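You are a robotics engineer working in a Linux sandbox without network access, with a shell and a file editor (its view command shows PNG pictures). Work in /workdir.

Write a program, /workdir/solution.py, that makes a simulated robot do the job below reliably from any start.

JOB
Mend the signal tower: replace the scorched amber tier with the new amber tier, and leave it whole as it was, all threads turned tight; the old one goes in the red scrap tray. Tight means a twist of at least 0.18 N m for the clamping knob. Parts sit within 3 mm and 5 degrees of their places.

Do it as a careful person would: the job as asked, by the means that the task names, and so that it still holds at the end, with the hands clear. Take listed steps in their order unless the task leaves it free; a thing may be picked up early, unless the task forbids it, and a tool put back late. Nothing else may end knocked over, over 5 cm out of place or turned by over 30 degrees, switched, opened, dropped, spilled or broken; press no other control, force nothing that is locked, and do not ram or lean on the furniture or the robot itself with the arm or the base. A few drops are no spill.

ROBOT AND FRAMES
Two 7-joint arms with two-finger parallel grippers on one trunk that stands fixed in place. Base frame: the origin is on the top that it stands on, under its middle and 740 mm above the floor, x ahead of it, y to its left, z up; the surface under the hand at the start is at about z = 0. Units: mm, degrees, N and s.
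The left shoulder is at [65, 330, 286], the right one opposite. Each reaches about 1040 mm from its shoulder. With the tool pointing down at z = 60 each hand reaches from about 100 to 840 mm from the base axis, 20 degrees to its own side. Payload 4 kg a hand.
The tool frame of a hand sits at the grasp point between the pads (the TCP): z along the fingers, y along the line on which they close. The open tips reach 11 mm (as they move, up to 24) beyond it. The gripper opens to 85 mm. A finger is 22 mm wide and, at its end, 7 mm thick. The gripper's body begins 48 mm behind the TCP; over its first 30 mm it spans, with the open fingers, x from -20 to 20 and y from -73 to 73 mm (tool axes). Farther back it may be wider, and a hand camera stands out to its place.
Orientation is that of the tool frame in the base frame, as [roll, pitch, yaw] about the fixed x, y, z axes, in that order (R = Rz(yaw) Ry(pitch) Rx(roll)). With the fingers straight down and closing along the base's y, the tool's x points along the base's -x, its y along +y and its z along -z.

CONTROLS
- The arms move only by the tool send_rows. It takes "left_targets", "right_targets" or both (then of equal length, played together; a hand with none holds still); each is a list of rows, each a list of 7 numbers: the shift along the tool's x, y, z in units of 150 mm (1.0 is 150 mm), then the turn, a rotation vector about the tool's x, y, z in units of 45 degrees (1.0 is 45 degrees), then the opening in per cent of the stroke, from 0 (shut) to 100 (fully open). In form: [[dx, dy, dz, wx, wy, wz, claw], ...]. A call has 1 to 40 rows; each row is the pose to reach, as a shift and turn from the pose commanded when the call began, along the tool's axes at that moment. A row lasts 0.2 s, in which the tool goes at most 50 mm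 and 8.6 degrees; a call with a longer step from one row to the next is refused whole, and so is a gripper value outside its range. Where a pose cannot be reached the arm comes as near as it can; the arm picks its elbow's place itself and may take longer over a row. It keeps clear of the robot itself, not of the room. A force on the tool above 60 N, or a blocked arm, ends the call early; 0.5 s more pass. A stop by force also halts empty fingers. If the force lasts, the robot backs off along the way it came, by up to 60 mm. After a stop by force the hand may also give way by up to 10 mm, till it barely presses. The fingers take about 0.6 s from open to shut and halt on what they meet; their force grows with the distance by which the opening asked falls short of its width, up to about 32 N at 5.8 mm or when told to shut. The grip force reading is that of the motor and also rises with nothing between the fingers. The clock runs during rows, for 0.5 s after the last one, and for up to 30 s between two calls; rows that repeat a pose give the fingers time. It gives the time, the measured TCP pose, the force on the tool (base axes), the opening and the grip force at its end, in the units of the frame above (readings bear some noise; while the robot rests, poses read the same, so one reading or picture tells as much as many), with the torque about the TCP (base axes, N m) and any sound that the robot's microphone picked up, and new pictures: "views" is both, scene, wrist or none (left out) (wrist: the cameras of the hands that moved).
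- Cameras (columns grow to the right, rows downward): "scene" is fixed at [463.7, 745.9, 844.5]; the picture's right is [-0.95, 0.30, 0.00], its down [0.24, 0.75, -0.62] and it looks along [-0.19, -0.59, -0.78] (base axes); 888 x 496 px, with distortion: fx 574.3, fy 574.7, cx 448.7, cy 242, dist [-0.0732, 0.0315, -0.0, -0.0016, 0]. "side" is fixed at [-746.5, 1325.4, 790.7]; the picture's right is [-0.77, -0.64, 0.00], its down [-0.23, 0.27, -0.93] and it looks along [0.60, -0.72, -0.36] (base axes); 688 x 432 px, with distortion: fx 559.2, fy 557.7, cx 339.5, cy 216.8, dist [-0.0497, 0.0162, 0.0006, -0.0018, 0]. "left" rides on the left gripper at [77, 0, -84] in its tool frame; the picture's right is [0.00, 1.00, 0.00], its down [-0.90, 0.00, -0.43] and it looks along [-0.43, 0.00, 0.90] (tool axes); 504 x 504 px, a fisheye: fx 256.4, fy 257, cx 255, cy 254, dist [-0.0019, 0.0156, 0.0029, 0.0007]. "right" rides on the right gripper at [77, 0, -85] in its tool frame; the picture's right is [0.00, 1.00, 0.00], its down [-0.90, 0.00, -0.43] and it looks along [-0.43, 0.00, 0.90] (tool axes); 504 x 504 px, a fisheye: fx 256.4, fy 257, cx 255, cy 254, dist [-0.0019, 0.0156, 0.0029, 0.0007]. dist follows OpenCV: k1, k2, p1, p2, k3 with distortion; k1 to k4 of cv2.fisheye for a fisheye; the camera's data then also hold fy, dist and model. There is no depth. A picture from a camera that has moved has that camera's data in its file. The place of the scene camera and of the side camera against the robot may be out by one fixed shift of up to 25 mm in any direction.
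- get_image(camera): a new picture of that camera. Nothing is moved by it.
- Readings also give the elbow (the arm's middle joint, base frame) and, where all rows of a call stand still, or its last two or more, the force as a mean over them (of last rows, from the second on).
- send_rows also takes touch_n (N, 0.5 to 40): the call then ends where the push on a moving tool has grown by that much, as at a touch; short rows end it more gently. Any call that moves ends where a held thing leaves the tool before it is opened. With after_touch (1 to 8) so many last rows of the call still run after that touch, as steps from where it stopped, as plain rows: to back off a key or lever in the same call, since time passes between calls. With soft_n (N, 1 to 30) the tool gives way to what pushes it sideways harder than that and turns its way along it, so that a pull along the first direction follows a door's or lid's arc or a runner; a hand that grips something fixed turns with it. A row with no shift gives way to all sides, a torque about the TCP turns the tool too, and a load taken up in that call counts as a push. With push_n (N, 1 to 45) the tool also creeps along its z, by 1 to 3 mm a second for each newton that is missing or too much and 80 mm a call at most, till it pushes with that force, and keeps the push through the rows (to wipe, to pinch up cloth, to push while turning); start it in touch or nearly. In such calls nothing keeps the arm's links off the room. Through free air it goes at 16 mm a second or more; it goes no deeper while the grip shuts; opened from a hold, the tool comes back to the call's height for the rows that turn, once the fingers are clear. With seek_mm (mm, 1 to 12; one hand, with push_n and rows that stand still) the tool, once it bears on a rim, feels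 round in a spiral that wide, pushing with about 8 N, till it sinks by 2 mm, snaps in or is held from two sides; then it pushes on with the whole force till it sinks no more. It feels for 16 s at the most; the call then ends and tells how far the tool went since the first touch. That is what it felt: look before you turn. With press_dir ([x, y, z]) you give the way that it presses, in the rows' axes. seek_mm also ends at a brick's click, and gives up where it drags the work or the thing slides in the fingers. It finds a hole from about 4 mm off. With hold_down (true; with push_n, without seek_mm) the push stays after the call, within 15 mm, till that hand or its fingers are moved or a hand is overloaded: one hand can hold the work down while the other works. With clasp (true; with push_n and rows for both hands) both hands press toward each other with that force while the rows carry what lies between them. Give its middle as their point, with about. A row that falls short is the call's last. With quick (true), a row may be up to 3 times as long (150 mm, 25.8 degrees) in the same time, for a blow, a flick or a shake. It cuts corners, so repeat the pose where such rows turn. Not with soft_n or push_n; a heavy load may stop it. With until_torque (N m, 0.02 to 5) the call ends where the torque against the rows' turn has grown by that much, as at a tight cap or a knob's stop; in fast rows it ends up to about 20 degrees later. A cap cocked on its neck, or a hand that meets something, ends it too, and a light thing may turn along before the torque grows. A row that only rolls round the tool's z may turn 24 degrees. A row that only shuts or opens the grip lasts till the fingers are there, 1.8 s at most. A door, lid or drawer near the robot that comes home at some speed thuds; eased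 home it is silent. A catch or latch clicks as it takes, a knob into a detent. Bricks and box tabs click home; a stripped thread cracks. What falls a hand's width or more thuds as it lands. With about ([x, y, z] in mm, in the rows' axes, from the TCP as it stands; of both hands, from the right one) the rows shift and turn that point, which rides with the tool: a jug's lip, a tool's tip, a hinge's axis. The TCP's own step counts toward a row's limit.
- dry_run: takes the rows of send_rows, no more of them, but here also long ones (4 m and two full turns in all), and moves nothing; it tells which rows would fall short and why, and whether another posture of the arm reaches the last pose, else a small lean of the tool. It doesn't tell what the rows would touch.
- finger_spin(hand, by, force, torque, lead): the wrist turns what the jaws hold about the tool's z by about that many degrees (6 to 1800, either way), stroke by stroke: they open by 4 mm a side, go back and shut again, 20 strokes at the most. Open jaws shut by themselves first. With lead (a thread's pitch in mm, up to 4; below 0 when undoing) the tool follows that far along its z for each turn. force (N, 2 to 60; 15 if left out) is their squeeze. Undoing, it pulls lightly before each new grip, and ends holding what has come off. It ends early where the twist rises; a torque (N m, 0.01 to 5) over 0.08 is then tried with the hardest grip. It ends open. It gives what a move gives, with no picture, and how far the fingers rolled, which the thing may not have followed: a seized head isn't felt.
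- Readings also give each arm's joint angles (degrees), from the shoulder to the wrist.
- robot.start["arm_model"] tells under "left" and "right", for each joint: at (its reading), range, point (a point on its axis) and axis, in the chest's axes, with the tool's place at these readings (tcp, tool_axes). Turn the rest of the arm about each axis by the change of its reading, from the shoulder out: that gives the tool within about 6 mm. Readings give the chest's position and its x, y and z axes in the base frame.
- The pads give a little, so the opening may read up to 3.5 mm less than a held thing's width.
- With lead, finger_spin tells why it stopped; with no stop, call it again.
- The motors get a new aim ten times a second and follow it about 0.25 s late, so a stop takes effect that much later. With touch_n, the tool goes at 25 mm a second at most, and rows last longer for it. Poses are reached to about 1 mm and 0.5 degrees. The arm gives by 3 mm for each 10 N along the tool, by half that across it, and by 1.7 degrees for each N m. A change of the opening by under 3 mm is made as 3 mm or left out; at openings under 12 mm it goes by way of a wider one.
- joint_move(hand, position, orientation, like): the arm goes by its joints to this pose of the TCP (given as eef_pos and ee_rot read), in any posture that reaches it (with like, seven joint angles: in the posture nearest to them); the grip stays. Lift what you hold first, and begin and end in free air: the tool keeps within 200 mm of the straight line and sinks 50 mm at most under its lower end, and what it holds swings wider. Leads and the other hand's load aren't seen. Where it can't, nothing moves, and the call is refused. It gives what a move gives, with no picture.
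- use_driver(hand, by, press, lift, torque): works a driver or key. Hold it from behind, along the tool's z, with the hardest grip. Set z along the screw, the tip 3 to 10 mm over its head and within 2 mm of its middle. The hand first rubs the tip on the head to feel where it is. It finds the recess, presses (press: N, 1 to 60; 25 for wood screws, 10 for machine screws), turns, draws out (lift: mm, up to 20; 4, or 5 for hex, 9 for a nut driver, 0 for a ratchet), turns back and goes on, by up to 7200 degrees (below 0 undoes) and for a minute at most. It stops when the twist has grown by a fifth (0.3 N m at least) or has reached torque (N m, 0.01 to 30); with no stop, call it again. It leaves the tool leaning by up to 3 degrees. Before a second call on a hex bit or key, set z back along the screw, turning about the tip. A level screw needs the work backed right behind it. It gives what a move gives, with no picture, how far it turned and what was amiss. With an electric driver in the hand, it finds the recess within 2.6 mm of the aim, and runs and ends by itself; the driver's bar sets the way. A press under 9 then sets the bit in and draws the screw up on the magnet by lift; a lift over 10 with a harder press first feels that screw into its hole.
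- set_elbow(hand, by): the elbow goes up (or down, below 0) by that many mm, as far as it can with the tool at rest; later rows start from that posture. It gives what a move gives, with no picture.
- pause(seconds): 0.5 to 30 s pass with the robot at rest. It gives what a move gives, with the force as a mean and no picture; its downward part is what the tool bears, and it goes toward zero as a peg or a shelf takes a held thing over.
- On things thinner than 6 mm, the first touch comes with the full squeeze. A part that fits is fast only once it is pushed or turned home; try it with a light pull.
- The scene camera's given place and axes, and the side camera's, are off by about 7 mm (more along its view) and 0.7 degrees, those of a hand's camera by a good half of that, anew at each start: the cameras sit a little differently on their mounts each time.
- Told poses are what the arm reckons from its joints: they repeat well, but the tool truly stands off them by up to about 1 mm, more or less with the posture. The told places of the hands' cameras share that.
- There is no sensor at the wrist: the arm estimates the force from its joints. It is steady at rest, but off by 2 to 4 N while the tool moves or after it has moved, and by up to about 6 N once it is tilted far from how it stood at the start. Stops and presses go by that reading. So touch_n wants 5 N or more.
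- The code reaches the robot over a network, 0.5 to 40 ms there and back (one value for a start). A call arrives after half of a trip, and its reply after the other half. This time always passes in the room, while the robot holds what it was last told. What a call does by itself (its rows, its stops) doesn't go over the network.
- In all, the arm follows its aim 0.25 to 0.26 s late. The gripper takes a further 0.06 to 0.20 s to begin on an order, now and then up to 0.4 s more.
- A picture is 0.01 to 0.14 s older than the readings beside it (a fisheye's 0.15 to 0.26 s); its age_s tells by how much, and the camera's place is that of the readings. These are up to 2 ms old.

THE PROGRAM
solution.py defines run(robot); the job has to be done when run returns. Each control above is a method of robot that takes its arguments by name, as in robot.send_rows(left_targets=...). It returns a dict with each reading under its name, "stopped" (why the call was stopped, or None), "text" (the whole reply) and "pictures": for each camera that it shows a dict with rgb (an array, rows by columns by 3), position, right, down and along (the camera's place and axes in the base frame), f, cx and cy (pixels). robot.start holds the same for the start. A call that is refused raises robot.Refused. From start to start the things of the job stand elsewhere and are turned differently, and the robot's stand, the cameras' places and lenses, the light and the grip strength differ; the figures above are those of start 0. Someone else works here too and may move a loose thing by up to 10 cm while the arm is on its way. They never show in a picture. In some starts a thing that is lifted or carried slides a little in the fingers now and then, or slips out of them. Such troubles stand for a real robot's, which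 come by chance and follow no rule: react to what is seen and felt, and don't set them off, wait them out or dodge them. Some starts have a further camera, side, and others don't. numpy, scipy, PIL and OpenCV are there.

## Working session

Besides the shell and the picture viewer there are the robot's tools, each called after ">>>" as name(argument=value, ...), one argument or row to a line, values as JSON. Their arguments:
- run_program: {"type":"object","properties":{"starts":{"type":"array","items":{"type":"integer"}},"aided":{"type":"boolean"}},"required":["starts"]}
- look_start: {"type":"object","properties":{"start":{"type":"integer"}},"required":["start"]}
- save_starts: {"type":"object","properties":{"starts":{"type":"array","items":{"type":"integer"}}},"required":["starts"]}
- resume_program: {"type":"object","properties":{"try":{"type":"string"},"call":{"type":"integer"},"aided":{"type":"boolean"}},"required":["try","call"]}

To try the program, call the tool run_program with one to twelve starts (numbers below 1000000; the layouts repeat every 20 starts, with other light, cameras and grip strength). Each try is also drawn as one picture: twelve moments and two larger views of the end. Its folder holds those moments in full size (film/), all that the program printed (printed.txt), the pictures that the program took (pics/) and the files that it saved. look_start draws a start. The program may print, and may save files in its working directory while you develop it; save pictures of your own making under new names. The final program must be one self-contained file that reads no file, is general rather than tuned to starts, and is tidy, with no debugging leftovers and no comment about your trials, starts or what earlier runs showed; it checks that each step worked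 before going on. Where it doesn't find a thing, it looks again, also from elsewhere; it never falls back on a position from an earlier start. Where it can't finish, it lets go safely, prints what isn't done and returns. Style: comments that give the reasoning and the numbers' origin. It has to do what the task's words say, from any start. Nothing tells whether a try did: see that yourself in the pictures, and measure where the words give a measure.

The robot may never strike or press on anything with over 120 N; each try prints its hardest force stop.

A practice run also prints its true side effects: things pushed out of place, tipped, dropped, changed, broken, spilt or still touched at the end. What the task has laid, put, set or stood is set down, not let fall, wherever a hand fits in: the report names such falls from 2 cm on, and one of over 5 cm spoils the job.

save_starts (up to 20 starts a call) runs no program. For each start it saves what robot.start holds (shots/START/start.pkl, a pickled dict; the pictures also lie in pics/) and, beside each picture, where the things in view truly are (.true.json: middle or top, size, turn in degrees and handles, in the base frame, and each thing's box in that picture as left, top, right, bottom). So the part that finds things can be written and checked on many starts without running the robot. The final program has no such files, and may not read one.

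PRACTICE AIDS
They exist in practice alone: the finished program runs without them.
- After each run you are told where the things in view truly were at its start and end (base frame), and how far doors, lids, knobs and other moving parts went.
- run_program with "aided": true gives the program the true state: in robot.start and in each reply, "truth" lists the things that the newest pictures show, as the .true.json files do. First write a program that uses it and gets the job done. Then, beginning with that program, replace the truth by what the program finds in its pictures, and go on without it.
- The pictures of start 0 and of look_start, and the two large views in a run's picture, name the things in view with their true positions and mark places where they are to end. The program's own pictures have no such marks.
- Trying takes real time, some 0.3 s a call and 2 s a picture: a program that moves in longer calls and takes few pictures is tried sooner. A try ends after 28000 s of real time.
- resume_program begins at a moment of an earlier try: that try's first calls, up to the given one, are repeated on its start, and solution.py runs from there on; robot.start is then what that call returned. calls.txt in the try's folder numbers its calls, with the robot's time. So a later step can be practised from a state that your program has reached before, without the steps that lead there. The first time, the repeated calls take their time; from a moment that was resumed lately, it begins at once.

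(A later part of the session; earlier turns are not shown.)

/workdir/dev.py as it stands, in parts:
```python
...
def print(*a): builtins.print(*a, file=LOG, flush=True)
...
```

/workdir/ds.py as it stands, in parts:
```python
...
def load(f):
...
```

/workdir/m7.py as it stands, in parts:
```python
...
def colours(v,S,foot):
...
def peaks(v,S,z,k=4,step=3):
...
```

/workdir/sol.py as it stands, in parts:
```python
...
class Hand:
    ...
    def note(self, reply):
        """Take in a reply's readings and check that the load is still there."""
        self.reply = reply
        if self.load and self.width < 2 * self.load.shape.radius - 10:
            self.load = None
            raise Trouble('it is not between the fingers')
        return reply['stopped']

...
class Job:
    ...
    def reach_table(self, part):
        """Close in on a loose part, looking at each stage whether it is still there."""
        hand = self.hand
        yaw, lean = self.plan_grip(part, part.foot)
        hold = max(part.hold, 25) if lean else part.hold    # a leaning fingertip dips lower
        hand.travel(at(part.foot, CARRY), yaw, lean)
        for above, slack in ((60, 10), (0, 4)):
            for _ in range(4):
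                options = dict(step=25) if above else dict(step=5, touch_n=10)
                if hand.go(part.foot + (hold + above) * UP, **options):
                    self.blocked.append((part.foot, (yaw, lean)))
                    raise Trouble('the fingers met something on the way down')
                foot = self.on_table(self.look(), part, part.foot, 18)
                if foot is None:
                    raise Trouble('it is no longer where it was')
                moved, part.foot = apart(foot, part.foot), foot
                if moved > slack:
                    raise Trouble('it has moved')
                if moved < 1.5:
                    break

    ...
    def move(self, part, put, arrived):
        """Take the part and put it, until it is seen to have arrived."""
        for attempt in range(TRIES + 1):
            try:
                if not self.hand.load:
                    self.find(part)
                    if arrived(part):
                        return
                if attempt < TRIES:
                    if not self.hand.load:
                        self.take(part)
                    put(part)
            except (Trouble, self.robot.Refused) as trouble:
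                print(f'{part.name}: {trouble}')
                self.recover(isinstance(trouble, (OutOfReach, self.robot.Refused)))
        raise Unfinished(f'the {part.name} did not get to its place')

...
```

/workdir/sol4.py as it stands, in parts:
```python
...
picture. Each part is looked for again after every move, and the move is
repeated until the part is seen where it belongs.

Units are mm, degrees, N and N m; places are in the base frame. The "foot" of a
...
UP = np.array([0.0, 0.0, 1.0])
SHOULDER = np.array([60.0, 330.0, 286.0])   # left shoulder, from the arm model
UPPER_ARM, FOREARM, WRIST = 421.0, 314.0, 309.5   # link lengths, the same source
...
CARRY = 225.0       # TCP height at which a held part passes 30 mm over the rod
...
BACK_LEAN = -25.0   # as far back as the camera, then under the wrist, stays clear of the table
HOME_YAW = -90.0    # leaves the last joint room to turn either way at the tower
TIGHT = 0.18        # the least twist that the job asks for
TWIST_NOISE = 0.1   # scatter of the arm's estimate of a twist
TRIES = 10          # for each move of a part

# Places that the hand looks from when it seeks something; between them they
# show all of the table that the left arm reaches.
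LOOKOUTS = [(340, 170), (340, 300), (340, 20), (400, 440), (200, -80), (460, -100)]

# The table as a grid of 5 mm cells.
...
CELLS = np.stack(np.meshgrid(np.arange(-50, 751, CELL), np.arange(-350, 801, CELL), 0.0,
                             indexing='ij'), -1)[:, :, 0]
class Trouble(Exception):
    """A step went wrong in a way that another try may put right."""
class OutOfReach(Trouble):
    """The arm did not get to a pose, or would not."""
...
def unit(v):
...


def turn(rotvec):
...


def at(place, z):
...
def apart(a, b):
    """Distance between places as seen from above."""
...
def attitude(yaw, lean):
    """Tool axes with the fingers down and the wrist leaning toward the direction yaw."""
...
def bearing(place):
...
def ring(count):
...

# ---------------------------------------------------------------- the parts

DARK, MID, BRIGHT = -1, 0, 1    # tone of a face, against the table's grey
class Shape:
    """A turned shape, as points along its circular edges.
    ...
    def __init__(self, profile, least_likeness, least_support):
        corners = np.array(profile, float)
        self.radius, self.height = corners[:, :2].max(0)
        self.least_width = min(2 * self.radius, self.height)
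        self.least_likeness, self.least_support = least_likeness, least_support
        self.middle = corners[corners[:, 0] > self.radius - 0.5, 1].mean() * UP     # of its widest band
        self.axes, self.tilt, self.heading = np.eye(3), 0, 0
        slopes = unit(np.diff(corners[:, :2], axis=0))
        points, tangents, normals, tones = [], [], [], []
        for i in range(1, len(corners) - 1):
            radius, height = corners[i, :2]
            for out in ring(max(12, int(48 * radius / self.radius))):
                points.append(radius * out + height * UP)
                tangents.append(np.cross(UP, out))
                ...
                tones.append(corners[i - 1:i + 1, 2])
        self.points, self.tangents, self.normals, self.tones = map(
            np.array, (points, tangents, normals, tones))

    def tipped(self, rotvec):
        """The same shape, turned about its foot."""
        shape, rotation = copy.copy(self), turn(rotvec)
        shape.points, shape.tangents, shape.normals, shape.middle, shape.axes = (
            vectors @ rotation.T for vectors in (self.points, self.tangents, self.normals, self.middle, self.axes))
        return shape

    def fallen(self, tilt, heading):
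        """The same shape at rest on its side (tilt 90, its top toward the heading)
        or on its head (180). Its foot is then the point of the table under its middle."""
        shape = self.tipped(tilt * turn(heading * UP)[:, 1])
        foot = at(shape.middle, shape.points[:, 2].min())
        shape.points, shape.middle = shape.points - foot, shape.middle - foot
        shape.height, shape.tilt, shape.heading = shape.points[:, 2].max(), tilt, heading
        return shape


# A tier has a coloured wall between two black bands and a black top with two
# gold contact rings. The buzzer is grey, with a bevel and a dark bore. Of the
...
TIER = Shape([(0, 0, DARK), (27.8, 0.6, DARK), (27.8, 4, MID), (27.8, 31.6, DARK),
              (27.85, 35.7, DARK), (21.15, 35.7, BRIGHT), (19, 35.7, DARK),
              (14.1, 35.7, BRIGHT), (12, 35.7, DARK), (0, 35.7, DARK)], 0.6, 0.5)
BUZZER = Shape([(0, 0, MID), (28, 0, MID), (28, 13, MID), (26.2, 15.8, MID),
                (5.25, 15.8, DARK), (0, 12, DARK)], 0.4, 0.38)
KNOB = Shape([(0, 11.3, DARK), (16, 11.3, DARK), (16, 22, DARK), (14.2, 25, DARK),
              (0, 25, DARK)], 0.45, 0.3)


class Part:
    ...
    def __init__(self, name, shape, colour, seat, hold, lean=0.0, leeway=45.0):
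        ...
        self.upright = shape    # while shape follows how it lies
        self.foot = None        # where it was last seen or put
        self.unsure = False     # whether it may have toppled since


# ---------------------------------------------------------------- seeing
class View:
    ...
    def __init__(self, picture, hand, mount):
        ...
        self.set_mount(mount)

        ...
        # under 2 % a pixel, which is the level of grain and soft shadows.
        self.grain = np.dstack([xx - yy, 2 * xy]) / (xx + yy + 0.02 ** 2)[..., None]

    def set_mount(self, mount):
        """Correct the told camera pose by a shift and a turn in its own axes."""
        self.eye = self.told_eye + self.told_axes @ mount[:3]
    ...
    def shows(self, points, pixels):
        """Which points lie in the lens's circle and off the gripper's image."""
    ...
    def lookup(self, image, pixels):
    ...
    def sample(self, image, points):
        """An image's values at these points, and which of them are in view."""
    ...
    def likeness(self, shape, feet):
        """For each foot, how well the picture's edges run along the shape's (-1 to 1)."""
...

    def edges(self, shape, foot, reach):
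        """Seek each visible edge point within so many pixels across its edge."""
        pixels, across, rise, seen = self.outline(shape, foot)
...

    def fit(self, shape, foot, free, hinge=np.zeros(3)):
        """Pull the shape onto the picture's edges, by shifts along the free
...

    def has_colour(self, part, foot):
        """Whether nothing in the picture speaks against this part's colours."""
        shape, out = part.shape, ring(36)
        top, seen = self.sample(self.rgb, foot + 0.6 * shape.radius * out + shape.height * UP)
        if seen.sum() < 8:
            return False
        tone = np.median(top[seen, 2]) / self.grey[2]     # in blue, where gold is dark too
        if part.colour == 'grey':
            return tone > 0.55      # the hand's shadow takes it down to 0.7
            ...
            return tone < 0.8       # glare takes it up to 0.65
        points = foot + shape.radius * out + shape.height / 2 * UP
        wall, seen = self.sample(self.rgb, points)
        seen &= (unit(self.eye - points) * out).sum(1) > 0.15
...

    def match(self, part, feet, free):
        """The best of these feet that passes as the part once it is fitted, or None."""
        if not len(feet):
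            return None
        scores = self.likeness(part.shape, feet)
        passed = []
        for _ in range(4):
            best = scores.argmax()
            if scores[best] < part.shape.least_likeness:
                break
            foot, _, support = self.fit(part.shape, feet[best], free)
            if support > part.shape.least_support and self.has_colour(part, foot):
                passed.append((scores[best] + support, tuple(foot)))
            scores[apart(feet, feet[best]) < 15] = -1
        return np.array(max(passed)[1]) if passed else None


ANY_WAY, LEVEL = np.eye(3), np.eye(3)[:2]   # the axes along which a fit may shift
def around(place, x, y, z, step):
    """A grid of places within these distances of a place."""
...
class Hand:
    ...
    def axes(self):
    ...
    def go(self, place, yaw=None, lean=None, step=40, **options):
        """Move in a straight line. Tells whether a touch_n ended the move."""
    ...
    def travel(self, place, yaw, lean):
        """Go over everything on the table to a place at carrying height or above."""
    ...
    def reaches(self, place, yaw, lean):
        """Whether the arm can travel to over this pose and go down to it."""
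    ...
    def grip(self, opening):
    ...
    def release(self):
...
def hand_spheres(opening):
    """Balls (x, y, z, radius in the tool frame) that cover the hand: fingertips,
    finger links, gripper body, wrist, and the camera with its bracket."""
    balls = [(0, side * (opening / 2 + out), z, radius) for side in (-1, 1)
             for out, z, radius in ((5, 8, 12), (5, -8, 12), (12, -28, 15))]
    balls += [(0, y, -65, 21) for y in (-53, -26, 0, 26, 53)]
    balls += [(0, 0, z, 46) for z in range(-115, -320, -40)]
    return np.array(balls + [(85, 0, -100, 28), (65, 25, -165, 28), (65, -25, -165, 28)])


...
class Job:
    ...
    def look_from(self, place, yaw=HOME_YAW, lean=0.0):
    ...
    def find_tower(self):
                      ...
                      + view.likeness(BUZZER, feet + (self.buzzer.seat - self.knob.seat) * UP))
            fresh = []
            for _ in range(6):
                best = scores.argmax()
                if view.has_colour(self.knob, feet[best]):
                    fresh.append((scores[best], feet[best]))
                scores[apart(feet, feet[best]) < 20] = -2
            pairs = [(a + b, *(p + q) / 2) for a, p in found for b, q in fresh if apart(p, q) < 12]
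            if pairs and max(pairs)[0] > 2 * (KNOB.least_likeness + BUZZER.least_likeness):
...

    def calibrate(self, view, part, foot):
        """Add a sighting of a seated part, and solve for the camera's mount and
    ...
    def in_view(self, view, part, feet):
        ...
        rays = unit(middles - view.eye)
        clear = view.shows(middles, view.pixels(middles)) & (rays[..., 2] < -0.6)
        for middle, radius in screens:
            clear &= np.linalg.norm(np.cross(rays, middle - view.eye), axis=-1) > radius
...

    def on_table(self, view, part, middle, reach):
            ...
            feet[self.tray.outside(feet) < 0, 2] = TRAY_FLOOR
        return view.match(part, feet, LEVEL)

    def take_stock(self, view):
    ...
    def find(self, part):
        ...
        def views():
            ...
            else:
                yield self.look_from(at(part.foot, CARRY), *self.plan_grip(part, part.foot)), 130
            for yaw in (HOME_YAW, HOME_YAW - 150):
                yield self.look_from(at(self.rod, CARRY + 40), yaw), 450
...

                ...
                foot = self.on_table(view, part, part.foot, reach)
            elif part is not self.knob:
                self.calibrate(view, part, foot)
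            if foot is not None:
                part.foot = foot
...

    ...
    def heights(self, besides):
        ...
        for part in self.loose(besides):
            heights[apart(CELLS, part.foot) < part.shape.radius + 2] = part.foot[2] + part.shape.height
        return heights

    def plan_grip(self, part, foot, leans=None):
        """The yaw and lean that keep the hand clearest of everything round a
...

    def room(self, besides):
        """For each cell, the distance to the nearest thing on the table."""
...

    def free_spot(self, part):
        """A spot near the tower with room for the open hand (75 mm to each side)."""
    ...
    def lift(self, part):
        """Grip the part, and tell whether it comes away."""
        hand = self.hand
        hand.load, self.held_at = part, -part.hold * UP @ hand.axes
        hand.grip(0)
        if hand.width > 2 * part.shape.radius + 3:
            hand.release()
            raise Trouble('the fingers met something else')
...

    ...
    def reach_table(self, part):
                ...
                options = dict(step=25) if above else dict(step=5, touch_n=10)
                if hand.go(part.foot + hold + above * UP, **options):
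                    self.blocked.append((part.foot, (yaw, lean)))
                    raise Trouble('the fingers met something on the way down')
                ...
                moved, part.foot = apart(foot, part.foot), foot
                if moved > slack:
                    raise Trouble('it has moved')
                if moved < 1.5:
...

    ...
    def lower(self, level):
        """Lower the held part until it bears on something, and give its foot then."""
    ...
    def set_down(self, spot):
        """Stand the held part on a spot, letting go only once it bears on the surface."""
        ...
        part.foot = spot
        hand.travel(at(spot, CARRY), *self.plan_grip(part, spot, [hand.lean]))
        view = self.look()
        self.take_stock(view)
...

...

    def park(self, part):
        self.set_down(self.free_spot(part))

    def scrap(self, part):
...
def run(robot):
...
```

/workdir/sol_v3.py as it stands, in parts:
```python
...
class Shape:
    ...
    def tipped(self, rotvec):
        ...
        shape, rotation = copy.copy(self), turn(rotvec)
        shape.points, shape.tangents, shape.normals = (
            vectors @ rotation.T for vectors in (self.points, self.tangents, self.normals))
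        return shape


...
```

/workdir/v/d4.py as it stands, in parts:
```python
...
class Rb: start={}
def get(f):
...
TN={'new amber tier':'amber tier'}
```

```bash
cd /workdir; cp sol_v3.py solution.py; cp sol4.py v/sol4_old.py; cp sol_v3.py sol4.py; python3 - <<'E'
s=open('sol4.py').read()
def rep(a,b,n=1):
    global s
    assert s.count(a)==n,(s.count(a),a)
    s=s.replace(a,b)

rep('''repeated until the part is seen where it belongs.
''','''repeated until the part is seen where it belongs. One that slips out of the
fingers and topples is stood up again first.
''')
rep('''TRIES = 10          # for each move of a part
''','''TRIES = 10          # for each move of a part

# To stand a toppled part up, the hand swings from the one lean to the other.
# Beyond them the camera or the wrist would come within 30 mm of the table.
BACK_LEAN, FORWARD_LEAN = -35.0, 50.0
''')
rep('''# ---------------------------------------------------------------- the parts
''','''def peaks(scores, places, count, spacing):
    """The best few scores with their places, no two of which lie close together."""
    for _ in range(min(count, len(places))):
        best = scores.argmax()
        yield scores[best], places[best]
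        scores = np.where(apart(places, places[best]) < spacing, -2, scores)


# ---------------------------------------------------------------- the parts
''')
rep('''        slopes = unit(np.diff(corners[:, :2], axis=0))
        points, tangents, normals, tones = [], [], [], []
''','''        self.middle = corners[corners[:, 0] > self.radius - 0.5, 1].mean() * UP     # of its widest band
        self.axes, self.tilt, self.heading = np.eye(3), 0, 0
        slopes = unit(np.diff(corners[:, :2], axis=0))
        points, tangents, normals, tones, circles = [], [], [], [], []
''')
rep('''        self.points, self.tangents, self.normals, self.tones = map(
            np.array, (points, tangents, normals, tones))
''','''                circles.append(i)
        self.points, self.tangents, self.normals, self.tones, self.circles = map(
            np.array, (points, tangents, normals, tones, circles))
''')
rep('''        shape.points, shape.tangents, shape.normals = (
            vectors @ rotation.T for vectors in (self.points, self.tangents, self.normals))
        return shape
''','''        shape.points, shape.tangents, shape.normals, shape.middle, shape.axes = (
            vectors @ rotation.T for vectors in (self.points, self.tangents, self.normals, self.middle, self.axes))
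        return shape

    def toppled(self, *tilts):
        """The shape as it may lie on the table, its top tilted by one of these
        angles toward any heading. Its foot is then the point under its middle."""
        for tilt in tilts:
            for heading in range(0, 360, 15) if tilt < 180 else [0]:
                shape = self.tipped(tilt * turn(heading * UP)[:, 1])
                foot = at(shape.middle, shape.points[:, 2].min())
                shape.points, shape.middle = shape.points - foot, shape.middle - foot
                shape.tilt, shape.heading = tilt, heading
                yield shape
''')
rep('''BUZZER = Shape([(0, 0, MID), (28, 0, MID), (28, 13, MID), (26.2, 15.8, MID),
                (5.25, 15.8, DARK), (0, 12, DARK)], 0.4, 0.38)
KNOB = Shape([(0, 11.3, DARK), (16, 11.3, DARK), (16, 22, DARK), (14.2, 25, DARK),
              (0, 25, DARK)], 0.45, 0.3)
''','''BUZZER = Shape([(0, 4, DARK), (5.25, 0, MID), (28, 0, MID), (28, 13, MID),
                (26.2, 15.8, MID), (5.25, 15.8, DARK), (0, 12, DARK)], 0.4, 0.38)
KNOB_HEAD = [(16, 11.3, DARK), (16, 22, DARK), (14.2, 25, DARK), (0, 25, DARK)]
KNOB_BOSS = [(0, 3, DARK), (3, 0, DARK), (8.7, 0, DARK), (8.7, 11.3, DARK)]
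KNOB = Shape([(0, 11.3, DARK)] + KNOB_HEAD, 0.45, 0.3)

# How they may lie after a fall. A tier is the same either way up. The knob can
# also rest on the rims of its boss and its head, which tilts it by 57 degrees.
TOPPLED = {TIER: list(TIER.toppled(90)),
           BUZZER: list(BUZZER.toppled(90, 180)),
           KNOB: list(Shape(KNOB_BOSS + KNOB_HEAD, 0.6, 0.3).toppled(57, 90, 180))}
''')
rep('''        self.foot = None    # where it was last seen or put
''','''        self.foot = None        # where it was last seen or put
        self.dropped = False    # whether it may have toppled since it was last gripped
        self.pose = shape       # how it was last seen to lie
''')
rep('''        self.grain = np.dstack([xx - yy, 2 * xy]) / (xx + yy + 0.02 ** 2)[..., None]
''','''        self.grain = np.dstack([xx - yy, 2 * xy]) / (xx + yy + 0.02 ** 2)[..., None]
        # The way in which it gets brighter, at full length only on edges as strong as a black part's.
        self.brighter = [g.mean(2) / np.sqrt(xx + yy + 0.12 ** 2) for g in (gx, gy)]
''')
rep('''    def edges(self, shape, foot, reach):
''','''    def silhouette(self, shape, feet):
        """For feet that lie close together, how well a black shape's silhouette fits (0 to 1)."""
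        middles = self.pixels(feet + shape.middle)
        pixels = self.pixels(feet.mean(0) + shape.points) - self.pixels(feet.mean(0) + shape.middle)
        half = int(np.abs(pixels).max()) + 4
        drawing = np.ones((2 * half + 1, 2 * half + 1), np.float32)
        for circle in range(1, shape.circles.max()):
            band = np.rint(pixels[np.isin(shape.circles, (circle, circle + 1))] + half)
            cv2.fillConvexPoly(drawing, cv2.convexHull(band.astype(np.int32)), 0)
        slopes = np.gradient(cv2.GaussianBlur(drawing, (0, 0), 0.8))[::-1]
        scores = sum(cv2.filter2D(seen, -1, drawn) for seen, drawn in zip(self.brighter, slopes))
        return self.lookup(scores, middles) / np.hypot(*slopes).sum()

    def edges(self, shape, foot, reach):
''')
rep('''    def has_colour(self, part, foot):
        """Whether nothing in the picture speaks against this part's colours."""
        shape, out = part.shape, ring(36)
        top, seen = self.sample(self.rgb, foot + 0.6 * shape.radius * out + shape.height * UP)
        if seen.sum() < 8:
            return False
        tone = np.median(top[seen, 2]) / self.grey[2]     # in blue, where gold is dark too
''','''    def has_colour(self, part, shape, foot):
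        """Whether nothing in the picture speaks against this part's colours."""
        out = ring(36) @ shape.axes.T
        core, seen = self.sample(self.rgb, foot + shape.middle + 0.6 * shape.radius * out)
        if seen.sum() < 8:
            return False
        tone = np.median(core[seen, 2]) / self.grey[2]    # in blue, where gold is dark too
''')
rep('''        points = foot + shape.radius * out + shape.height / 2 * UP
''','''        points = foot + shape.middle + shape.radius * out
''')
rep('''        if not len(feet):
            return None
        scores = self.likeness(part.shape, feet)
        passed = []
        for _ in range(4):
            best = scores.argmax()
            if scores[best] < part.shape.least_likeness:
                break
            foot, _, support = self.fit(part.shape, feet[best], free)
            if support > part.shape.least_support and self.has_colour(part, foot):
                passed.append((scores[best] + support, tuple(foot)))
            scores[apart(feet, feet[best]) < 15] = -1
        return np.array(max(passed)[1]) if passed else None
''','''        shape, passed = part.shape, []
        for score, foot in peaks(self.likeness(shape, feet), feet, 4, 15):
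            if score > shape.least_likeness:
                foot, _, support = self.fit(shape, foot, free)
                if support > shape.least_support and self.has_colour(part, shape, foot):
                    passed.append((score + support, tuple(foot)))
        return np.array(max(passed)[1]) if passed else None

    def match_dropped(self, part, feet):
        """The same for a part that may lie any way up; its pose is noted too."""
        poses, passed = [part.shape] + TOPPLED[part.shape], []
        # With so many poses it pays to leave out the places where the picture is blank.
        busy = cv2.blur((self.rough > 0.04).astype(np.float32), (41, 41))
        feet = feet[self.sample(busy, feet + part.shape.middle)[0] > 0.02]
        # The knob's circles hardly show, and its flutes run across them.
        judge = self.silhouette if part.colour == 'black' else self.likeness
        for _, place in peaks(np.max([self.likeness(pose, feet) for pose in poses], 0), feet, 5, 25):
            near = around(place, 15, 15, 0, 1.5)
            scores = np.array([judge(pose, near) for pose in poses])
            for i in np.argsort(scores.max(1))[-4:]:
                pose, score = copy.copy(poses[i]), scores[i].max()
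                foot, veer, support = self.fit(pose, near[scores[i].argmax()], LEVEL, UP)
                pose.heading += veer
                if score > pose.least_likeness and support > pose.least_support and self.has_colour(part, pose, foot):
                    passed.append((score + 0.4 * support, foot, pose))
        _, foot, part.pose = max(passed, key=lambda match: match[0], default=(0, None, part.pose))
        return foot
''')
rep('''            fresh = []
            for _ in range(6):
                best = scores.argmax()
                if view.has_colour(self.knob, feet[best]):
                    fresh.append((scores[best], feet[best]))
                scores[apart(feet, feet[best]) < 20] = -2
''','''            fresh = [(score, foot) for score, foot in peaks(scores, feet, 6, 20)
                     if view.has_colour(self.knob, KNOB, foot)]
''')
rep('''        return view.match(part, feet, LEVEL)
''','''        return view.match_dropped(part, feet) if part.dropped else view.match(part, feet, LEVEL)
''')
rep('''        clear = view.shows(middles, view.pixels(middles)) & (rays[..., 2] < -0.6)
''','''        clear = view.shows(middles, view.pixels(middles)) & ((rays[..., 2] < -0.6) | (apart(feet, view.eye) < 150))
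''')
open('sol4.py','w').write(s)
E
cat > v/g8.py <<'E'
from d4 import *
from multiprocessing import Pool
import time,sys
J=Job(Rb()); PN={'clamping knob':J.knob,'buzzer':J.buzzer,'new amber tier':J.new}
def one(f):
    v,T=get(f); nm=v.load['name']; t=T.get(TN.get(nm,nm))
    if not t or ('50018/02' in f and nm=='clamping knob' and int(f.split('/')[-1][:3])>22): return None
    part=PN[nm]; c=at(t['centre'],0)
    feet=around(c+[1,-1,0],18,18,0,1.5) if v.tag=='reach' else around(c+[1,-1,0],60,60,0,3)
    t0=time.time(); foot=v.match_dropped(part,feet); p=part.pose
    ax=v.load['axis']
    return f,nm,t,v.tag,foot,p.tilt,p.heading,time.time()-t0,(None if foot is None else foot[:2]-c[:2]-p.axes[2][:2]*(part.shape.middle[2]-part.shape.height/2)),ax
if __name__=='__main__':
    with Pool(2) as p: R=[r for r in p.map(one,sorted(glob.glob('/workdir/runs/036*/0*.pkl'))) if r]
    for nm in PN:
        for tt in (0,90,180):
            s=f'{nm[:8]:8s} {tt:3d} '
            for tag in ('far','over','near','reach'):
                rs=[r for r in R if r[1]==nm and r[2]['tilt']==tt and r[3]==tag]; ok=0; E=[]; Hh=[0]
                for r in rs:
                    dh=(r[6]-r[2]['yaw'])%180-90
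                    good=r[4] is not None and r[5]==(0 if tt==180 and 'tier' in nm else tt) and (tt!=90 or abs(dh)<20) and np.linalg.norm(r[8])<8
                    ok+=good
                    if good: E.append(np.linalg.norm(r[8])); Hh.append(abs(dh)*(tt==90))
                    elif len(sys.argv)>1: print('     ',r[0][-22:],nm,tt,r[2]['yaw']+90,'->',r[5],round(r[6]),r[8])
                s+=f'| {tag} {ok}/{len(rs)} e{np.median(E or [0]):.1f}/{max(E or [0]):.1f} h{max(Hh):.0f} '
            print(s)
    print('time',np.mean([r[7] for r in R]))
E
cd v; time python3 g8.py v
```

```text
Still running in the background as job /tmp/bash_jobs.1000/0d93fd841ba6 (pid 7852).
```

```bash
cd /workdir; sleep 240; cat /tmp/bash_jobs.1000/0d93fd841ba6/stdout /tmp/bash_jobs.1000/0d93fd841ba6/stderr; ps aux | grep g8 | head
```

```text
agent     7888  0.0  0.0   4320  2664 ?        S    16:13   0:00 grep g8
```

```bash
cd /workdir; python3 - <<'E'
s=open('sol4.py').read()
def rep(a,b,n=1):
    global s
    assert s.count(a)==n,(s.count(a),a)
    s=s.replace(a,b)

rep('''        if self.load and self.width < 2 * self.load.shape.radius - 10:
            self.load = None
            raise Trouble('it is not between the fingers')
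''','''        part = self.load
        # A toppled part may be held by its faces.
        if part and self.width < (part.shape.height - 4 if part.pose.tilt else 2 * part.shape.radius - 10):
            self.load, part.dropped = None, True
            raise Trouble('it is not between the fingers')
''')
rep('''    finger links, gripper body, wrist, and the camera with its bracket."""
''','''    finger links, gripper body, wrist with its joint, and the camera with its bracket."""
''')
rep('''    balls += [(0, 0, z, 46) for z in range(-115, -320, -40)]
''','''    balls += [(0, 0, z, 46) for z in range(-115, -280, -40)] + [(0, 0, -WRIST, 75)]
''')
rep('''            heights[apart(CELLS, part.foot) < part.shape.radius + 2] = part.foot[2] + part.shape.height
''','''            heights[apart(CELLS, part.foot) < part.shape.radius + 2] = part.foot[2] + part.pose.points[:, 2].max()
''')
a=s.index('    def plan_grip(self'); b=s.index('    def room(self')
s=s[:a]+'''    def clearest(self, part, choices):
        """Of these choices (cost, place, yaw, lean), the pose in reach that best
        keeps the hand clear of everything round the part, at little cost."""
        heights = self.heights(part)
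        cells, heights = CELLS[heights > 0], heights[heights > 0]
        balls = hand_spheres(2 * part.shape.radius + 20)

        def merit(choice):
            cost, place, *grip = choice
            middles = place + balls[:, :3] @ attitude(*grip).T
            near = apart(cells, middles.mean(0)) < 280
            gaps = np.hypot(apart(middles[:, None], cells[near]), np.maximum(middles[:, 2:] - heights[near], 0))
            clearance = (gaps - balls[:, 3:]).min(initial=20)
            failed = sum(apart(place, other) < 20 and np.abs(np.subtract(grip, pose)).max() < 25
                         for other, pose in self.blocked)
            return clearance + 3 * min(clearance, 0) - 50 * failed - cost - abs(grip[0] - HOME_YAW) / 30

        # The last joint's range allows most of one turn, counted from the arm's bearing.
        choices = [choice for choice in choices if -345 < choice[2] - bearing(choice[1]) < -5]
        for _, *pose in sorted(choices, key=merit, reverse=True):
            if self.hand.reaches(*pose):
                return pose
        raise OutOfReach('no grip is in reach')

    def plan_grip(self, part, foot, leans=None):
        """Place, yaw and lean for a grip on a part at this foot. A lean that does not suit the
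        tower costs a second grip, so it is used only where the proper one is hemmed in or out of reach."""
        if part.pose.tilt:
            return self.plan_swing(part)
        leans = leans or (part.lean, 0.0 if part.lean else 30.0)
        # A leaning fingertip dips lower.
        return self.clearest(part, [(25 * (lean != leans[0]), foot + max(part.hold, 25 * (lean != 0)) * UP, yaw, lean)
                                    for yaw in YAWS for lean in leans])

    def plan_swing(self, part):
        """A grip on a toppled part, at best one from which a full swing forward
        lifts its top. Any other at least gets it into the open."""
        pose = part.pose
        # Its middle goes 10 mm beyond the TCP, so that the fingertips stay off the table in the end too.
        place = part.foot + max(part.hold + 3, pose.middle[2] + 9) * UP
        period = 10 if pose.tilt == 180 else 180 if part.shape is TIER else 360
        return self.clearest(part, [
            (15 * (lean == 0) + 30 * (veer % period != 0),
             at(place - 10 * attitude(pose.heading + veer, lean)[:, 2], place[2]), pose.heading + veer, lean)
            for veer in range(-900, 90, min(period, 90)) for lean in (BACK_LEAN, 0.0)])

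'''+s[b:]
rep('''HOME_YAW = -90.0    # leaves the last joint room to turn either way at the tower
''','''HOME_YAW = -90.0    # leaves the last joint room to turn either way at the tower
YAWS = range(-450, 90, 10)
''')
rep('''                yield self.look_from(at(part.foot, CARRY), *self.plan_grip(part, part.foot)), 130
''','''                yield self.look_from(at(part.foot, CARRY), *self.plan_grip(part, part.foot)[1:]), 130
''')
rep('''        hand.travel(at(spot, CARRY), *self.plan_grip(part, spot, [hand.lean]))
''','''        hand.travel(at(spot, CARRY), *self.plan_grip(part, spot, [hand.lean])[1:])
''')
rep('''        hand = self.hand
        yaw, lean = self.plan_grip(part, part.foot)
        hold = max(part.hold, 25) if lean else part.hold    # a leaning fingertip dips lower
        hand.travel(at(part.foot, CARRY), yaw, lean)
''','''        hand, pose = self.hand, part.pose
        place, yaw, lean = self.plan_grip(part, part.foot)
        hold = place - part.foot
        hand.travel(at(place, CARRY), yaw, lean)
''')
rep('''                if hand.go(part.foot + (hold + above) * UP, **options):
''','''                if hand.go(part.foot + hold + above * UP, **options):
''')
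rep('''                if moved > slack:
''','''                if moved > slack or np.linalg.norm(part.pose.axes[:, 2] - pose.axes[:, 2]) > 0.3:
''')
rep('''        hand.load, self.held_at = part, -part.hold * UP @ hand.axes
''','''        hand.load, self.held_at, part.dropped = part, -part.hold * UP @ hand.axes, part.pose.tilt > 0
''')
rep('''    def park(self, part):
        self.set_down(self.free_spot(part))
''','''    def swing(self, part):
        """Set a toppled part down with the hand swung forward. That takes it from its head to its
        side, or from there so near to upright that it settles on its foot. The wrist comes low,
        so the spot is chosen together with the yaw."""
        hand = self.hand
        lean = min(hand.lean + part.pose.tilt, FORWARD_LEAN)
        # A hand that leans back, for the next swing, needs 390 mm from the shoulder.
        spots = CELLS[::6, ::6][((self.room(part) > 60) & (np.abs(apart(CELLS, SHOULDER) - 480) < 90))[::6, ::6]]
        place, yaw, lean = self.clearest(part, [(0.03 * apart(spot, self.rod), at(spot, 20), yaw, lean)
                                                for spot in spots for yaw in YAWS[::2]])
        part.foot = at(place, 0)
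        hand.travel(at(place, CARRY), yaw, lean)
        hand.go(at(place, 100), step=25)
        if not hand.go(at(place, 5), step=5, touch_n=8):
            raise Trouble('it did not come to bear on anything')
        if hand.place[2] > 55:      # the largest part on its rim leaves the TCP at 42
            self.blocked.append((place, (yaw, lean)))
            raise Trouble('the hand met something on the way down')
        part.pose = part.shape
        hand.release()

    def park(self, part):
        if part.pose.tilt:
            self.swing(part)
        else:
            self.set_down(self.free_spot(part))
''')
rep('''                    put(part)
            except''','''                    (self.park if part.pose.tilt else put)(part)
            except''')
rep('''            elif part is not self.knob:
                self.calibrate(view, part, foot)
''','''            else:
                part.pose = part.shape
                if part is not self.knob:
                    self.calibrate(view, part, foot)
''')
open('sol4.py','w').write(s)
E
sleep 200; cat /tmp/bash_jobs.1000/0d93fd841ba6/stdout /tmp/bash_jobs.1000/0d93fd841ba6/stderr
```

```text
      start50003/050_far.pkl clamping knob 0 135.0 -> 57 284 [-0.02  2.6 ]
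      tart50018/018_over.pkl clamping knob 0 55.0 -> 180 0 [-0.76 -2.38]
      tart50012/025_near.pkl clamping knob 0 -88.0 -> 57 148 [ 2.41 -2.41]
      tart50018/020_near.pkl clamping knob 0 55.0 -> 57 316 [-3.25  1.94]
      art50019/026_reach.pkl clamping knob 0 120.0 -> 0 0 None
clamping   0 | far 2/3 e1.9/2.5 h0 | over 2/3 e0.8/1.1 h0 | near 4/6 e0.8/1.0 h0 | reach 10/11 e0.6/1.5 h0 
      start50018/007_far.pkl clamping knob 90 -79.0 -> 0 0 [-1.93  4.19]
      tart50012/006_near.pkl clamping knob 90 260.0 -> 90 259 None
      tart50012/019_near.pkl clamping knob 90 260.0 -> 90 78 None
      tart50018/013_near.pkl clamping knob 90 -80.0 -> 90 101 None
      art50003/046_reach.pkl clamping knob 90 90.0 -> 57 103 [1.75 2.95]
      art50012/009_reach.pkl clamping knob 90 260.0 -> 57 29 [-3.62 -5.41]
      art50012/010_reach.pkl clamping knob 90 260.0 -> 57 29 [-3.54 -5.11]
clamping  90 | far 6/7 e0.9/2.3 h8 | over 7/7 e0.8/1.2 h3 | near 11/14 e0.5/1.2 h2 | reach 15/18 e0.4/1.1 h3 
clamping 180 | far 2/2 e1.5/1.8 h0 | over 2/2 e0.8/1.0 h0 | near 4/4 e0.8/1.2 h0 | reach 4/4 e0.4/0.5 h0 
buzzer     0 | far 2/2 e1.7/2.4 h0 | over 2/2 e1.4/1.6 h0 | near 4/4 e0.7/1.0 h0 | reach 13/13 e0.9/1.3 h0 
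      start50000/036_far.pkl buzzer 90 -19.0 -> 90 118 [25.1  23.54]
      start50000/048_far.pkl buzzer 90 160.0 -> 90 108 [23.99 24.41]
      start50003/075_far.pkl buzzer 90 270.0 -> 90 271 [ 2.39 13.53]
      start50018/034_far.pkl buzzer 90 -89.0 -> 0 0 [ 1.8  -1.46]
      start50019/032_far.pkl buzzer 90 10.0 -> 90 190 None
      start50019/044_far.pkl buzzer 90 9.0 -> 90 64 [75.91 65.79]
      tart50000/033_over.pkl buzzer 90 -19.0 -> 0 0 None
      tart50000/045_over.pkl buzzer 90 160.0 -> 180 0 None
      tart50003/066_over.pkl buzzer 90 270.0 -> 180 0 None
      tart50018/031_over.pkl buzzer 90 -89.0 -> 0 0 None
      tart50018/037_over.pkl buzzer 90 270.0 -> 90 90 [75.98 77.14]
      tart50019/029_over.pkl buzzer 90 10.0 -> 90 258 [74.77 52.23]
      tart50019/041_over.pkl buzzer 90 9.0 -> 90 259 [76.04 60.81]
      tart50000/034_near.pkl buzzer 90 -19.0 -> 0 0 None
      tart50000/046_near.pkl buzzer 90 160.0 -> 180 0 None
      tart50012/033_near.pkl buzzer 90 80.0 -> 90 260 None
      tart50018/032_near.pkl buzzer 90 -89.0 -> 0 0 None
      tart50018/033_near.pkl buzzer 90 -89.0 -> 0 0 None
      tart50018/038_near.pkl buzzer 90 270.0 -> 90 89 [78.09 76.62]
      tart50018/039_near.pkl buzzer 90 270.0 -> 90 89 None
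      tart50019/030_near.pkl buzzer 90 10.0 -> 90 76 [77.62 53.53]
      art50000/037_reach.pkl buzzer 90 -19.0 -> 90 118 None
      art50000/049_reach.pkl buzzer 90 160.0 -> 90 108 None
      art50018/035_reach.pkl buzzer 90 -89.0 -> 0 0 None
      art50018/042_reach.pkl buzzer 90 270.0 -> 90 89 None
buzzer    90 | far 4/10 e0.9/2.7 h4 | over 3/10 e0.6/0.8 h1 | near 12/20 e0.9/1.8 h2 | reach 14/18 e1.4/2.9 h4 
      art50000/043_reach.pkl buzzer 180 -40.0 -> 0 0 [-1.41 -2.4 ]
buzzer   180 | far 3/3 e1.5/2.3 h0 | over 3/3 e0.8/1.9 h0 | near 6/6 e0.9/1.3 h0 | reach 5/6 e1.1/1.5 h0 
new ambe   0 | far 3/3 e1.9/3.9 h0 | over 3/3 e0.8/2.6 h0 | near 6/6 e1.1/1.8 h0 | reach 18/18 e1.1/2.8 h0 
      tart50009/004_over.pkl new amber tier 90 220.0 -> 0 0 None
      art50000/020_reach.pkl new amber tier 90 210.0 -> 90 30 None
      art50016/009_reach.pkl new amber tier 90 -10.0 -> 90 350 None
new ambe  90 | far 12/12 e1.0/8.0 h4 | over 11/12 e0.8/2.8 h1 | near 24/24 e0.8/1.6 h1 | reach 20/22 e0.8/1.6 h1 
new ambe 180 | far 2/2 e1.2/1.9 h0 | over 2/2 e0.7/0.9 h0 | near 4/4 e0.5/0.9 h0 | reach 4/4 e0.8/2.0 h0 
time 6.086942375117335

real	15m25.684s
user	23m43.659s
sys	0m16.749s
```

```bash
cd /workdir/v; cat > g9.py <<'E'
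from d4 import *
from multiprocessing import Pool
import time,sys
WK=Shape(KNOB_BOSS+KNOB_HEAD,0.6,0.3)
POS=[KNOB]+TOPPLED[KNOB]
def sil(self,shape,feet,mode):
    middles = self.pixels(feet + shape.middle)
    pixels = self.pixels(feet.mean(0) + shape.points) - self.pixels(feet.mean(0) + shape.middle)
    half = int(np.abs(pixels).max()) + 4
    k=3 if mode else 1
    drawing = np.ones((k*(2 * half + 1),)*2, np.float32)
    for circle in range(1, shape.circles.max()):
        band = np.rint(k*(pixels[np.isin(shape.circles, (circle, circle + 1))] + half)+(k-1)/2)
        cv2.fillConvexPoly(drawing, cv2.convexHull(band.astype(np.int32)), 0)
    drawing=cv2.GaussianBlur(drawing, (0, 0), 0.8*k)[k//2::k,k//2::k]
    slopes = np.gradient(drawing)[::-1]
    scores = sum(cv2.filter2D(seen, -1, drawn) for seen, drawn in zip(self.brighter, slopes))
    return self.lookup(scores, middles) / np.hypot(*slopes).sum()
def one(f):
    d=pickle.load(open(f,'rb'))
    if d[6]['name']!='clamping knob' or '50018/02' in f and int(f.split('/')[-1][:3])>22: return
    v,T=get(f); t=T.get('clamping knob')
    if not t: return
    c=at(t['centre'],0)+[3,-3,0]; near=around(c,12,12,0,1)
    res={}
    for mode in (0,1):
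        out=[]
        for s in POS:
            sc=sil(v,s if s.tilt else WK,near,mode); foot=near[sc.argmax()]
            sc2=sil(v,s if s.tilt else WK,around(foot,2,2,0,0.5),mode)
            out.append([sc.max(),sc2.max(),0,0,*foot])
        out=np.array(out)
        for i in set(np.argsort(out[:,0])[-6:])|{0,len(POS)-1}:
            foot,veer,sup=v.fit(POS[i],out[i,4:],LEVEL,UP); out[i,2]=sup; out[i,3]=apart(foot,out[i,4:])
        res[mode]=out
    return f,t,v.tag,v.load['axis'],res
if __name__=='__main__':
    if len(sys.argv)>1:
        with Pool(2) as p: R=[r for r in p.map(one,sorted(glob.glob('/workdir/runs/036*/0*.pkl'))) if r]
        pickle.dump(R,open('g9.pkl','wb'))
    R=pickle.load(open('g9.pkl','rb'))
    for mode in (0,1):
     for col in (0,1):
      for k in (0.1,0.2,0.4):
        s=f'm{mode} c{col} k={k:.2f} '; W=[]
        for tt in (0,90,180):
            for tags in (('far',),('over',),('near',),('reach',)):
                rs=[r for r in R if r[1]['tilt']==tt and r[2] in tags]; ok=0
                for r in rs:
                    o=r[4][mode]; S=o[:,col]+k*o[:,2]; sh=POS[S.argmax()]
                    good=sh.tilt==tt and (tt!=90 or (abs((sh.heading-r[1]['yaw']-90+90)%180-90)<20))
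                    ok+=good; W.append(o[S.argmax()][[col,2,3]])
                s+=f' {tt}{tags[0][0]}:{ok}/{len(rs)}'
        print(s,np.percentile(W,[0,5,50],axis=0)[:,:2].T.ravel(),np.percentile(W,[50,95,100],axis=0)[:,2])
E
time python3 g9.py go
```

```text
m0 c0 k=0.10  0f:1/3 0o:1/3 0n:6/6 0r:11/11 90f:6/7 90o:7/7 90n:14/14 90r:18/18 180f:2/2 180o:2/2 180n:4/4 180r:4/4 [0.56 0.62 0.72 0.34 0.41 0.55] [0.56 1.22 1.48]
m0 c0 k=0.20  0f:3/3 0o:2/3 0n:6/6 0r:11/11 90f:6/7 90o:7/7 90n:14/14 90r:18/18 180f:2/2 180o:2/2 180n:4/4 180r:4/4 [0.56 0.62 0.72 0.34 0.45 0.55] [0.56 1.22 1.48]
m0 c0 k=0.40  0f:3/3 0o:3/3 0n:6/6 0r:11/11 90f:6/7 90o:7/7 90n:14/14 90r:18/18 180f:2/2 180o:2/2 180n:4/4 180r:4/4 [0.56 0.62 0.72 0.34 0.46 0.56] [0.55 1.22 1.48]
m0 c1 k=0.10  0f:1/3 0o:0/3 0n:6/6 0r:11/11 90f:6/7 90o:7/7 90n:14/14 90r:18/18 180f:2/2 180o:2/2 180n:4/4 180r:4/4 [0.58 0.62 0.72 0.34 0.4  0.55] [0.56 1.22 1.48]
m0 c1 k=0.20  0f:3/3 0o:2/3 0n:6/6 0r:11/11 90f:6/7 90o:7/7 90n:14/14 90r:18/18 180f:2/2 180o:2/2 180n:4/4 180r:4/4 [0.58 0.62 0.72 0.34 0.45 0.55] [0.56 1.22 1.48]
m0 c1 k=0.40  0f:3/3 0o:3/3 0n:6/6 0r:11/11 90f:6/7 90o:7/7 90n:14/14 90r:18/18 180f:2/2 180o:2/2 180n:4/4 180r:4/4 [0.58 0.62 0.72 0.34 0.46 0.56] [0.55 1.22 1.48]
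m1 c0 k=0.10  0f:3/3 0o:3/3 0n:6/6 0r:11/11 90f:6/7 90o:7/7 90n:14/14 90r:16/18 180f:2/2 180o:2/2 180n:4/4 180r:4/4 [0.6  0.64 0.76 0.27 0.45 0.56] [0.54 1.12 3.31]
m1 c0 k=0.20  0f:3/3 0o:3/3 0n:6/6 0r:11/11 90f:5/7 90o:7/7 90n:14/14 90r:16/18 180f:2/2 180o:2/2 180n:4/4 180r:4/4 [0.6  0.64 0.76 0.27 0.45 0.57] [0.54 1.12 3.31]
m1 c0 k=0.40  0f:3/3 0o:3/3 0n:6/6 0r:11/11 90f:5/7 90o:7/7 90n:14/14 90r:16/18 180f:2/2 180o:2/2 180n:4/4 180r:4/4 [0.58 0.64 0.76 0.27 0.45 0.57] [0.54 1.12 3.31]
m1 c1 k=0.10  0f:3/3 0o:3/3 0n:6/6 0r:11/11 90f:6/7 90o:7/7 90n:14/14 90r:17/18 180f:2/2 180o:2/2 180n:4/4 180r:4/4 [0.65 0.68 0.76 0.   0.45 0.56] [0.54 1.04 1.3 ]
m1 c1 k=0.20  0f:3/3 0o:3/3 0n:6/6 0r:11/11 90f:5/7 90o:7/7 90n:14/14 90r:17/18 180f:2/2 180o:2/2 180n:4/4 180r:4/4 [0.63 0.68 0.76 0.   0.45 0.57] [0.54 1.04 1.3 ]
m1 c1 k=0.40  0f:3/3 0o:3/3 0n:6/6 0r:11/11 90f:6/7 90o:7/7 90n:14/14 90r:16/18 180f:2/2 180o:2/2 180n:4/4 180r:4/4 [0.56 0.68 0.76 0.28 0.45 0.57] [0.54 1.07 1.6 ]
real	4m13.784s
user	7m36.271s
sys	0m0.990s
```

```bash
cd /workdir; python3 - <<'E'
s=open('sol4.py').read()
def rep(a,b,n=1):
    global s
    assert s.count(a)==n,(s.count(a),a)
    s=s.replace(a,b)
rep('''    def toppled(self, *tilts):
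        """The shape as it may lie on the table, its top tilted by one of these
        angles toward any heading. Its foot is then the point under its middle."""
        for tilt in tilts:
            for heading in range(0, 360, 15) if tilt < 180 else [0]:
''','''    def poses(self, *tilts):
        """The shape as it may lie on the table, its top tilted by one of these
        angles toward any heading. Its foot is then the point under its middle."""
        for tilt in tilts:
            for heading in range(0, 360, 15) if tilt % 180 else [0]:
''')
rep('''TOPPLED = {TIER: list(TIER.toppled(90)),
           BUZZER: list(BUZZER.toppled(90, 180)),
           KNOB: list(Shape(KNOB_BOSS + KNOB_HEAD, 0.6, 0.3).toppled(57, 90, 180))}
''','''POSES = {TIER: list(TIER.poses(0, 90)),
         BUZZER: list(BUZZER.poses(0, 90, 180)),
         KNOB: list(Shape(KNOB_BOSS + KNOB_HEAD, 0.5, 0.3).poses(0, 57, 90, 180))}
''')
rep('''        poses, passed = [part.shape] + TOPPLED[part.shape], []
''','''        poses, passed = POSES[part.shape], []
''')
rep('''            near = around(place, 15, 15, 0, 1.5)
            scores = np.array([judge(pose, near) for pose in poses])
            for i in np.argsort(scores.max(1))[-4:]:
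''','''            near = around(place, 12, 12, 0, 1)
            scores = np.array([judge(pose, near) for pose in poses])
            for i in np.argsort(scores.max(1))[-6:]:
''')
open('sol4.py','w').write(s)
E
cd v; sed -i 's/^    if not t or (/    if nm not in sys.argv[1:] or not t or (/; s/for nm in PN:/for nm in sys.argv[1:]:/; s/around(c+\[1,-1,0\],60,60,0,3)/around(c+[1,-1,0],30,30,0,3)/' g8.py; python3 - <<'E'
import cProfile,pstats,sys
sys.argv=['x','clamping knob']
import g8
cProfile.run("g8.one('/workdir/runs/036_start50003/028_near.pkl')",'p.out')
pstats.Stats('p.out').sort_stats('tottime').print_stats(8)
E
time python3 g8.py 'clamping knob'
```

```text
Sat Dec 26 16:23:48 2026    p.out

         163532 function calls in 8.753 seconds

   Ordered by: internal time
   List reduced from 199 to 8 due to restriction <8>

   ncalls  tottime  percall  cumtime  percall filename:lineno(function)
      500    7.158    0.014    7.158    0.014 {filter2D}
     2565    0.277    0.000    0.345    0.000 /workdir/sol4.py:227(pixels)
     6390    0.258    0.000    0.258    0.000 {method 'reduce' of 'numpy.ufunc' objects}
      170    0.221    0.001    0.221    0.001 {built-in method numpy._core._multiarray_umath.c_einsum}
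      170    0.093    0.001    0.885    0.005 /workdir/sol4.py:257(outline)
      175    0.083    0.000    0.173    0.001 /workdir/sol4.py:235(shows)
      250    0.062    0.000    7.223    0.029 {built-in method builtins.sum}
     9720    0.054    0.000    0.054    0.000 /workdir/sol4.py:139(<genexpr>)


      start50003/050_far.pkl clamping knob 0 135.0 -> 57 284 [-0.01  2.62]
      start50018/021_far.pkl clamping knob 0 55.0 -> 57 61 [-3.34 -2.14]
      tart50018/018_over.pkl clamping knob 0 55.0 -> 57 105 [ 0.11 -3.77]
      tart50012/025_near.pkl clamping knob 0 -88.0 -> 57 32 [-2.47 -2.45]
      tart50018/019_near.pkl clamping knob 0 55.0 -> 57 149 [ 2.01 -2.13]
clamping   0 | far 1/3 e1.2/1.2 h0 | over 2/3 e0.8/1.1 h0 | near 4/6 e0.8/1.1 h0 | reach 11/11 e0.6/1.4 h0 
      start50018/007_far.pkl clamping knob 90 -79.0 -> 57 60 [-3.23  0.75]
      art50003/046_reach.pkl clamping knob 90 90.0 -> 57 76 [-0.97  2.82]
      art50012/010_reach.pkl clamping knob 90 260.0 -> 57 29 [-3.55 -5.14]
clamping  90 | far 6/7 e0.9/2.2 h8 | over 7/7 e0.8/1.3 h3 | near 14/14 e0.6/1.3 h2 | reach 16/18 e0.4/1.0 h3 
clamping 180 | far 2/2 e1.5/1.8 h0 | over 2/2 e0.8/1.0 h0 | near 4/4 e0.8/1.2 h0 | reach 4/4 e0.4/0.5 h0 
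time 8.936013262948872
real	6m10.589s
user	12m7.096s
sys	0m2.849s
```

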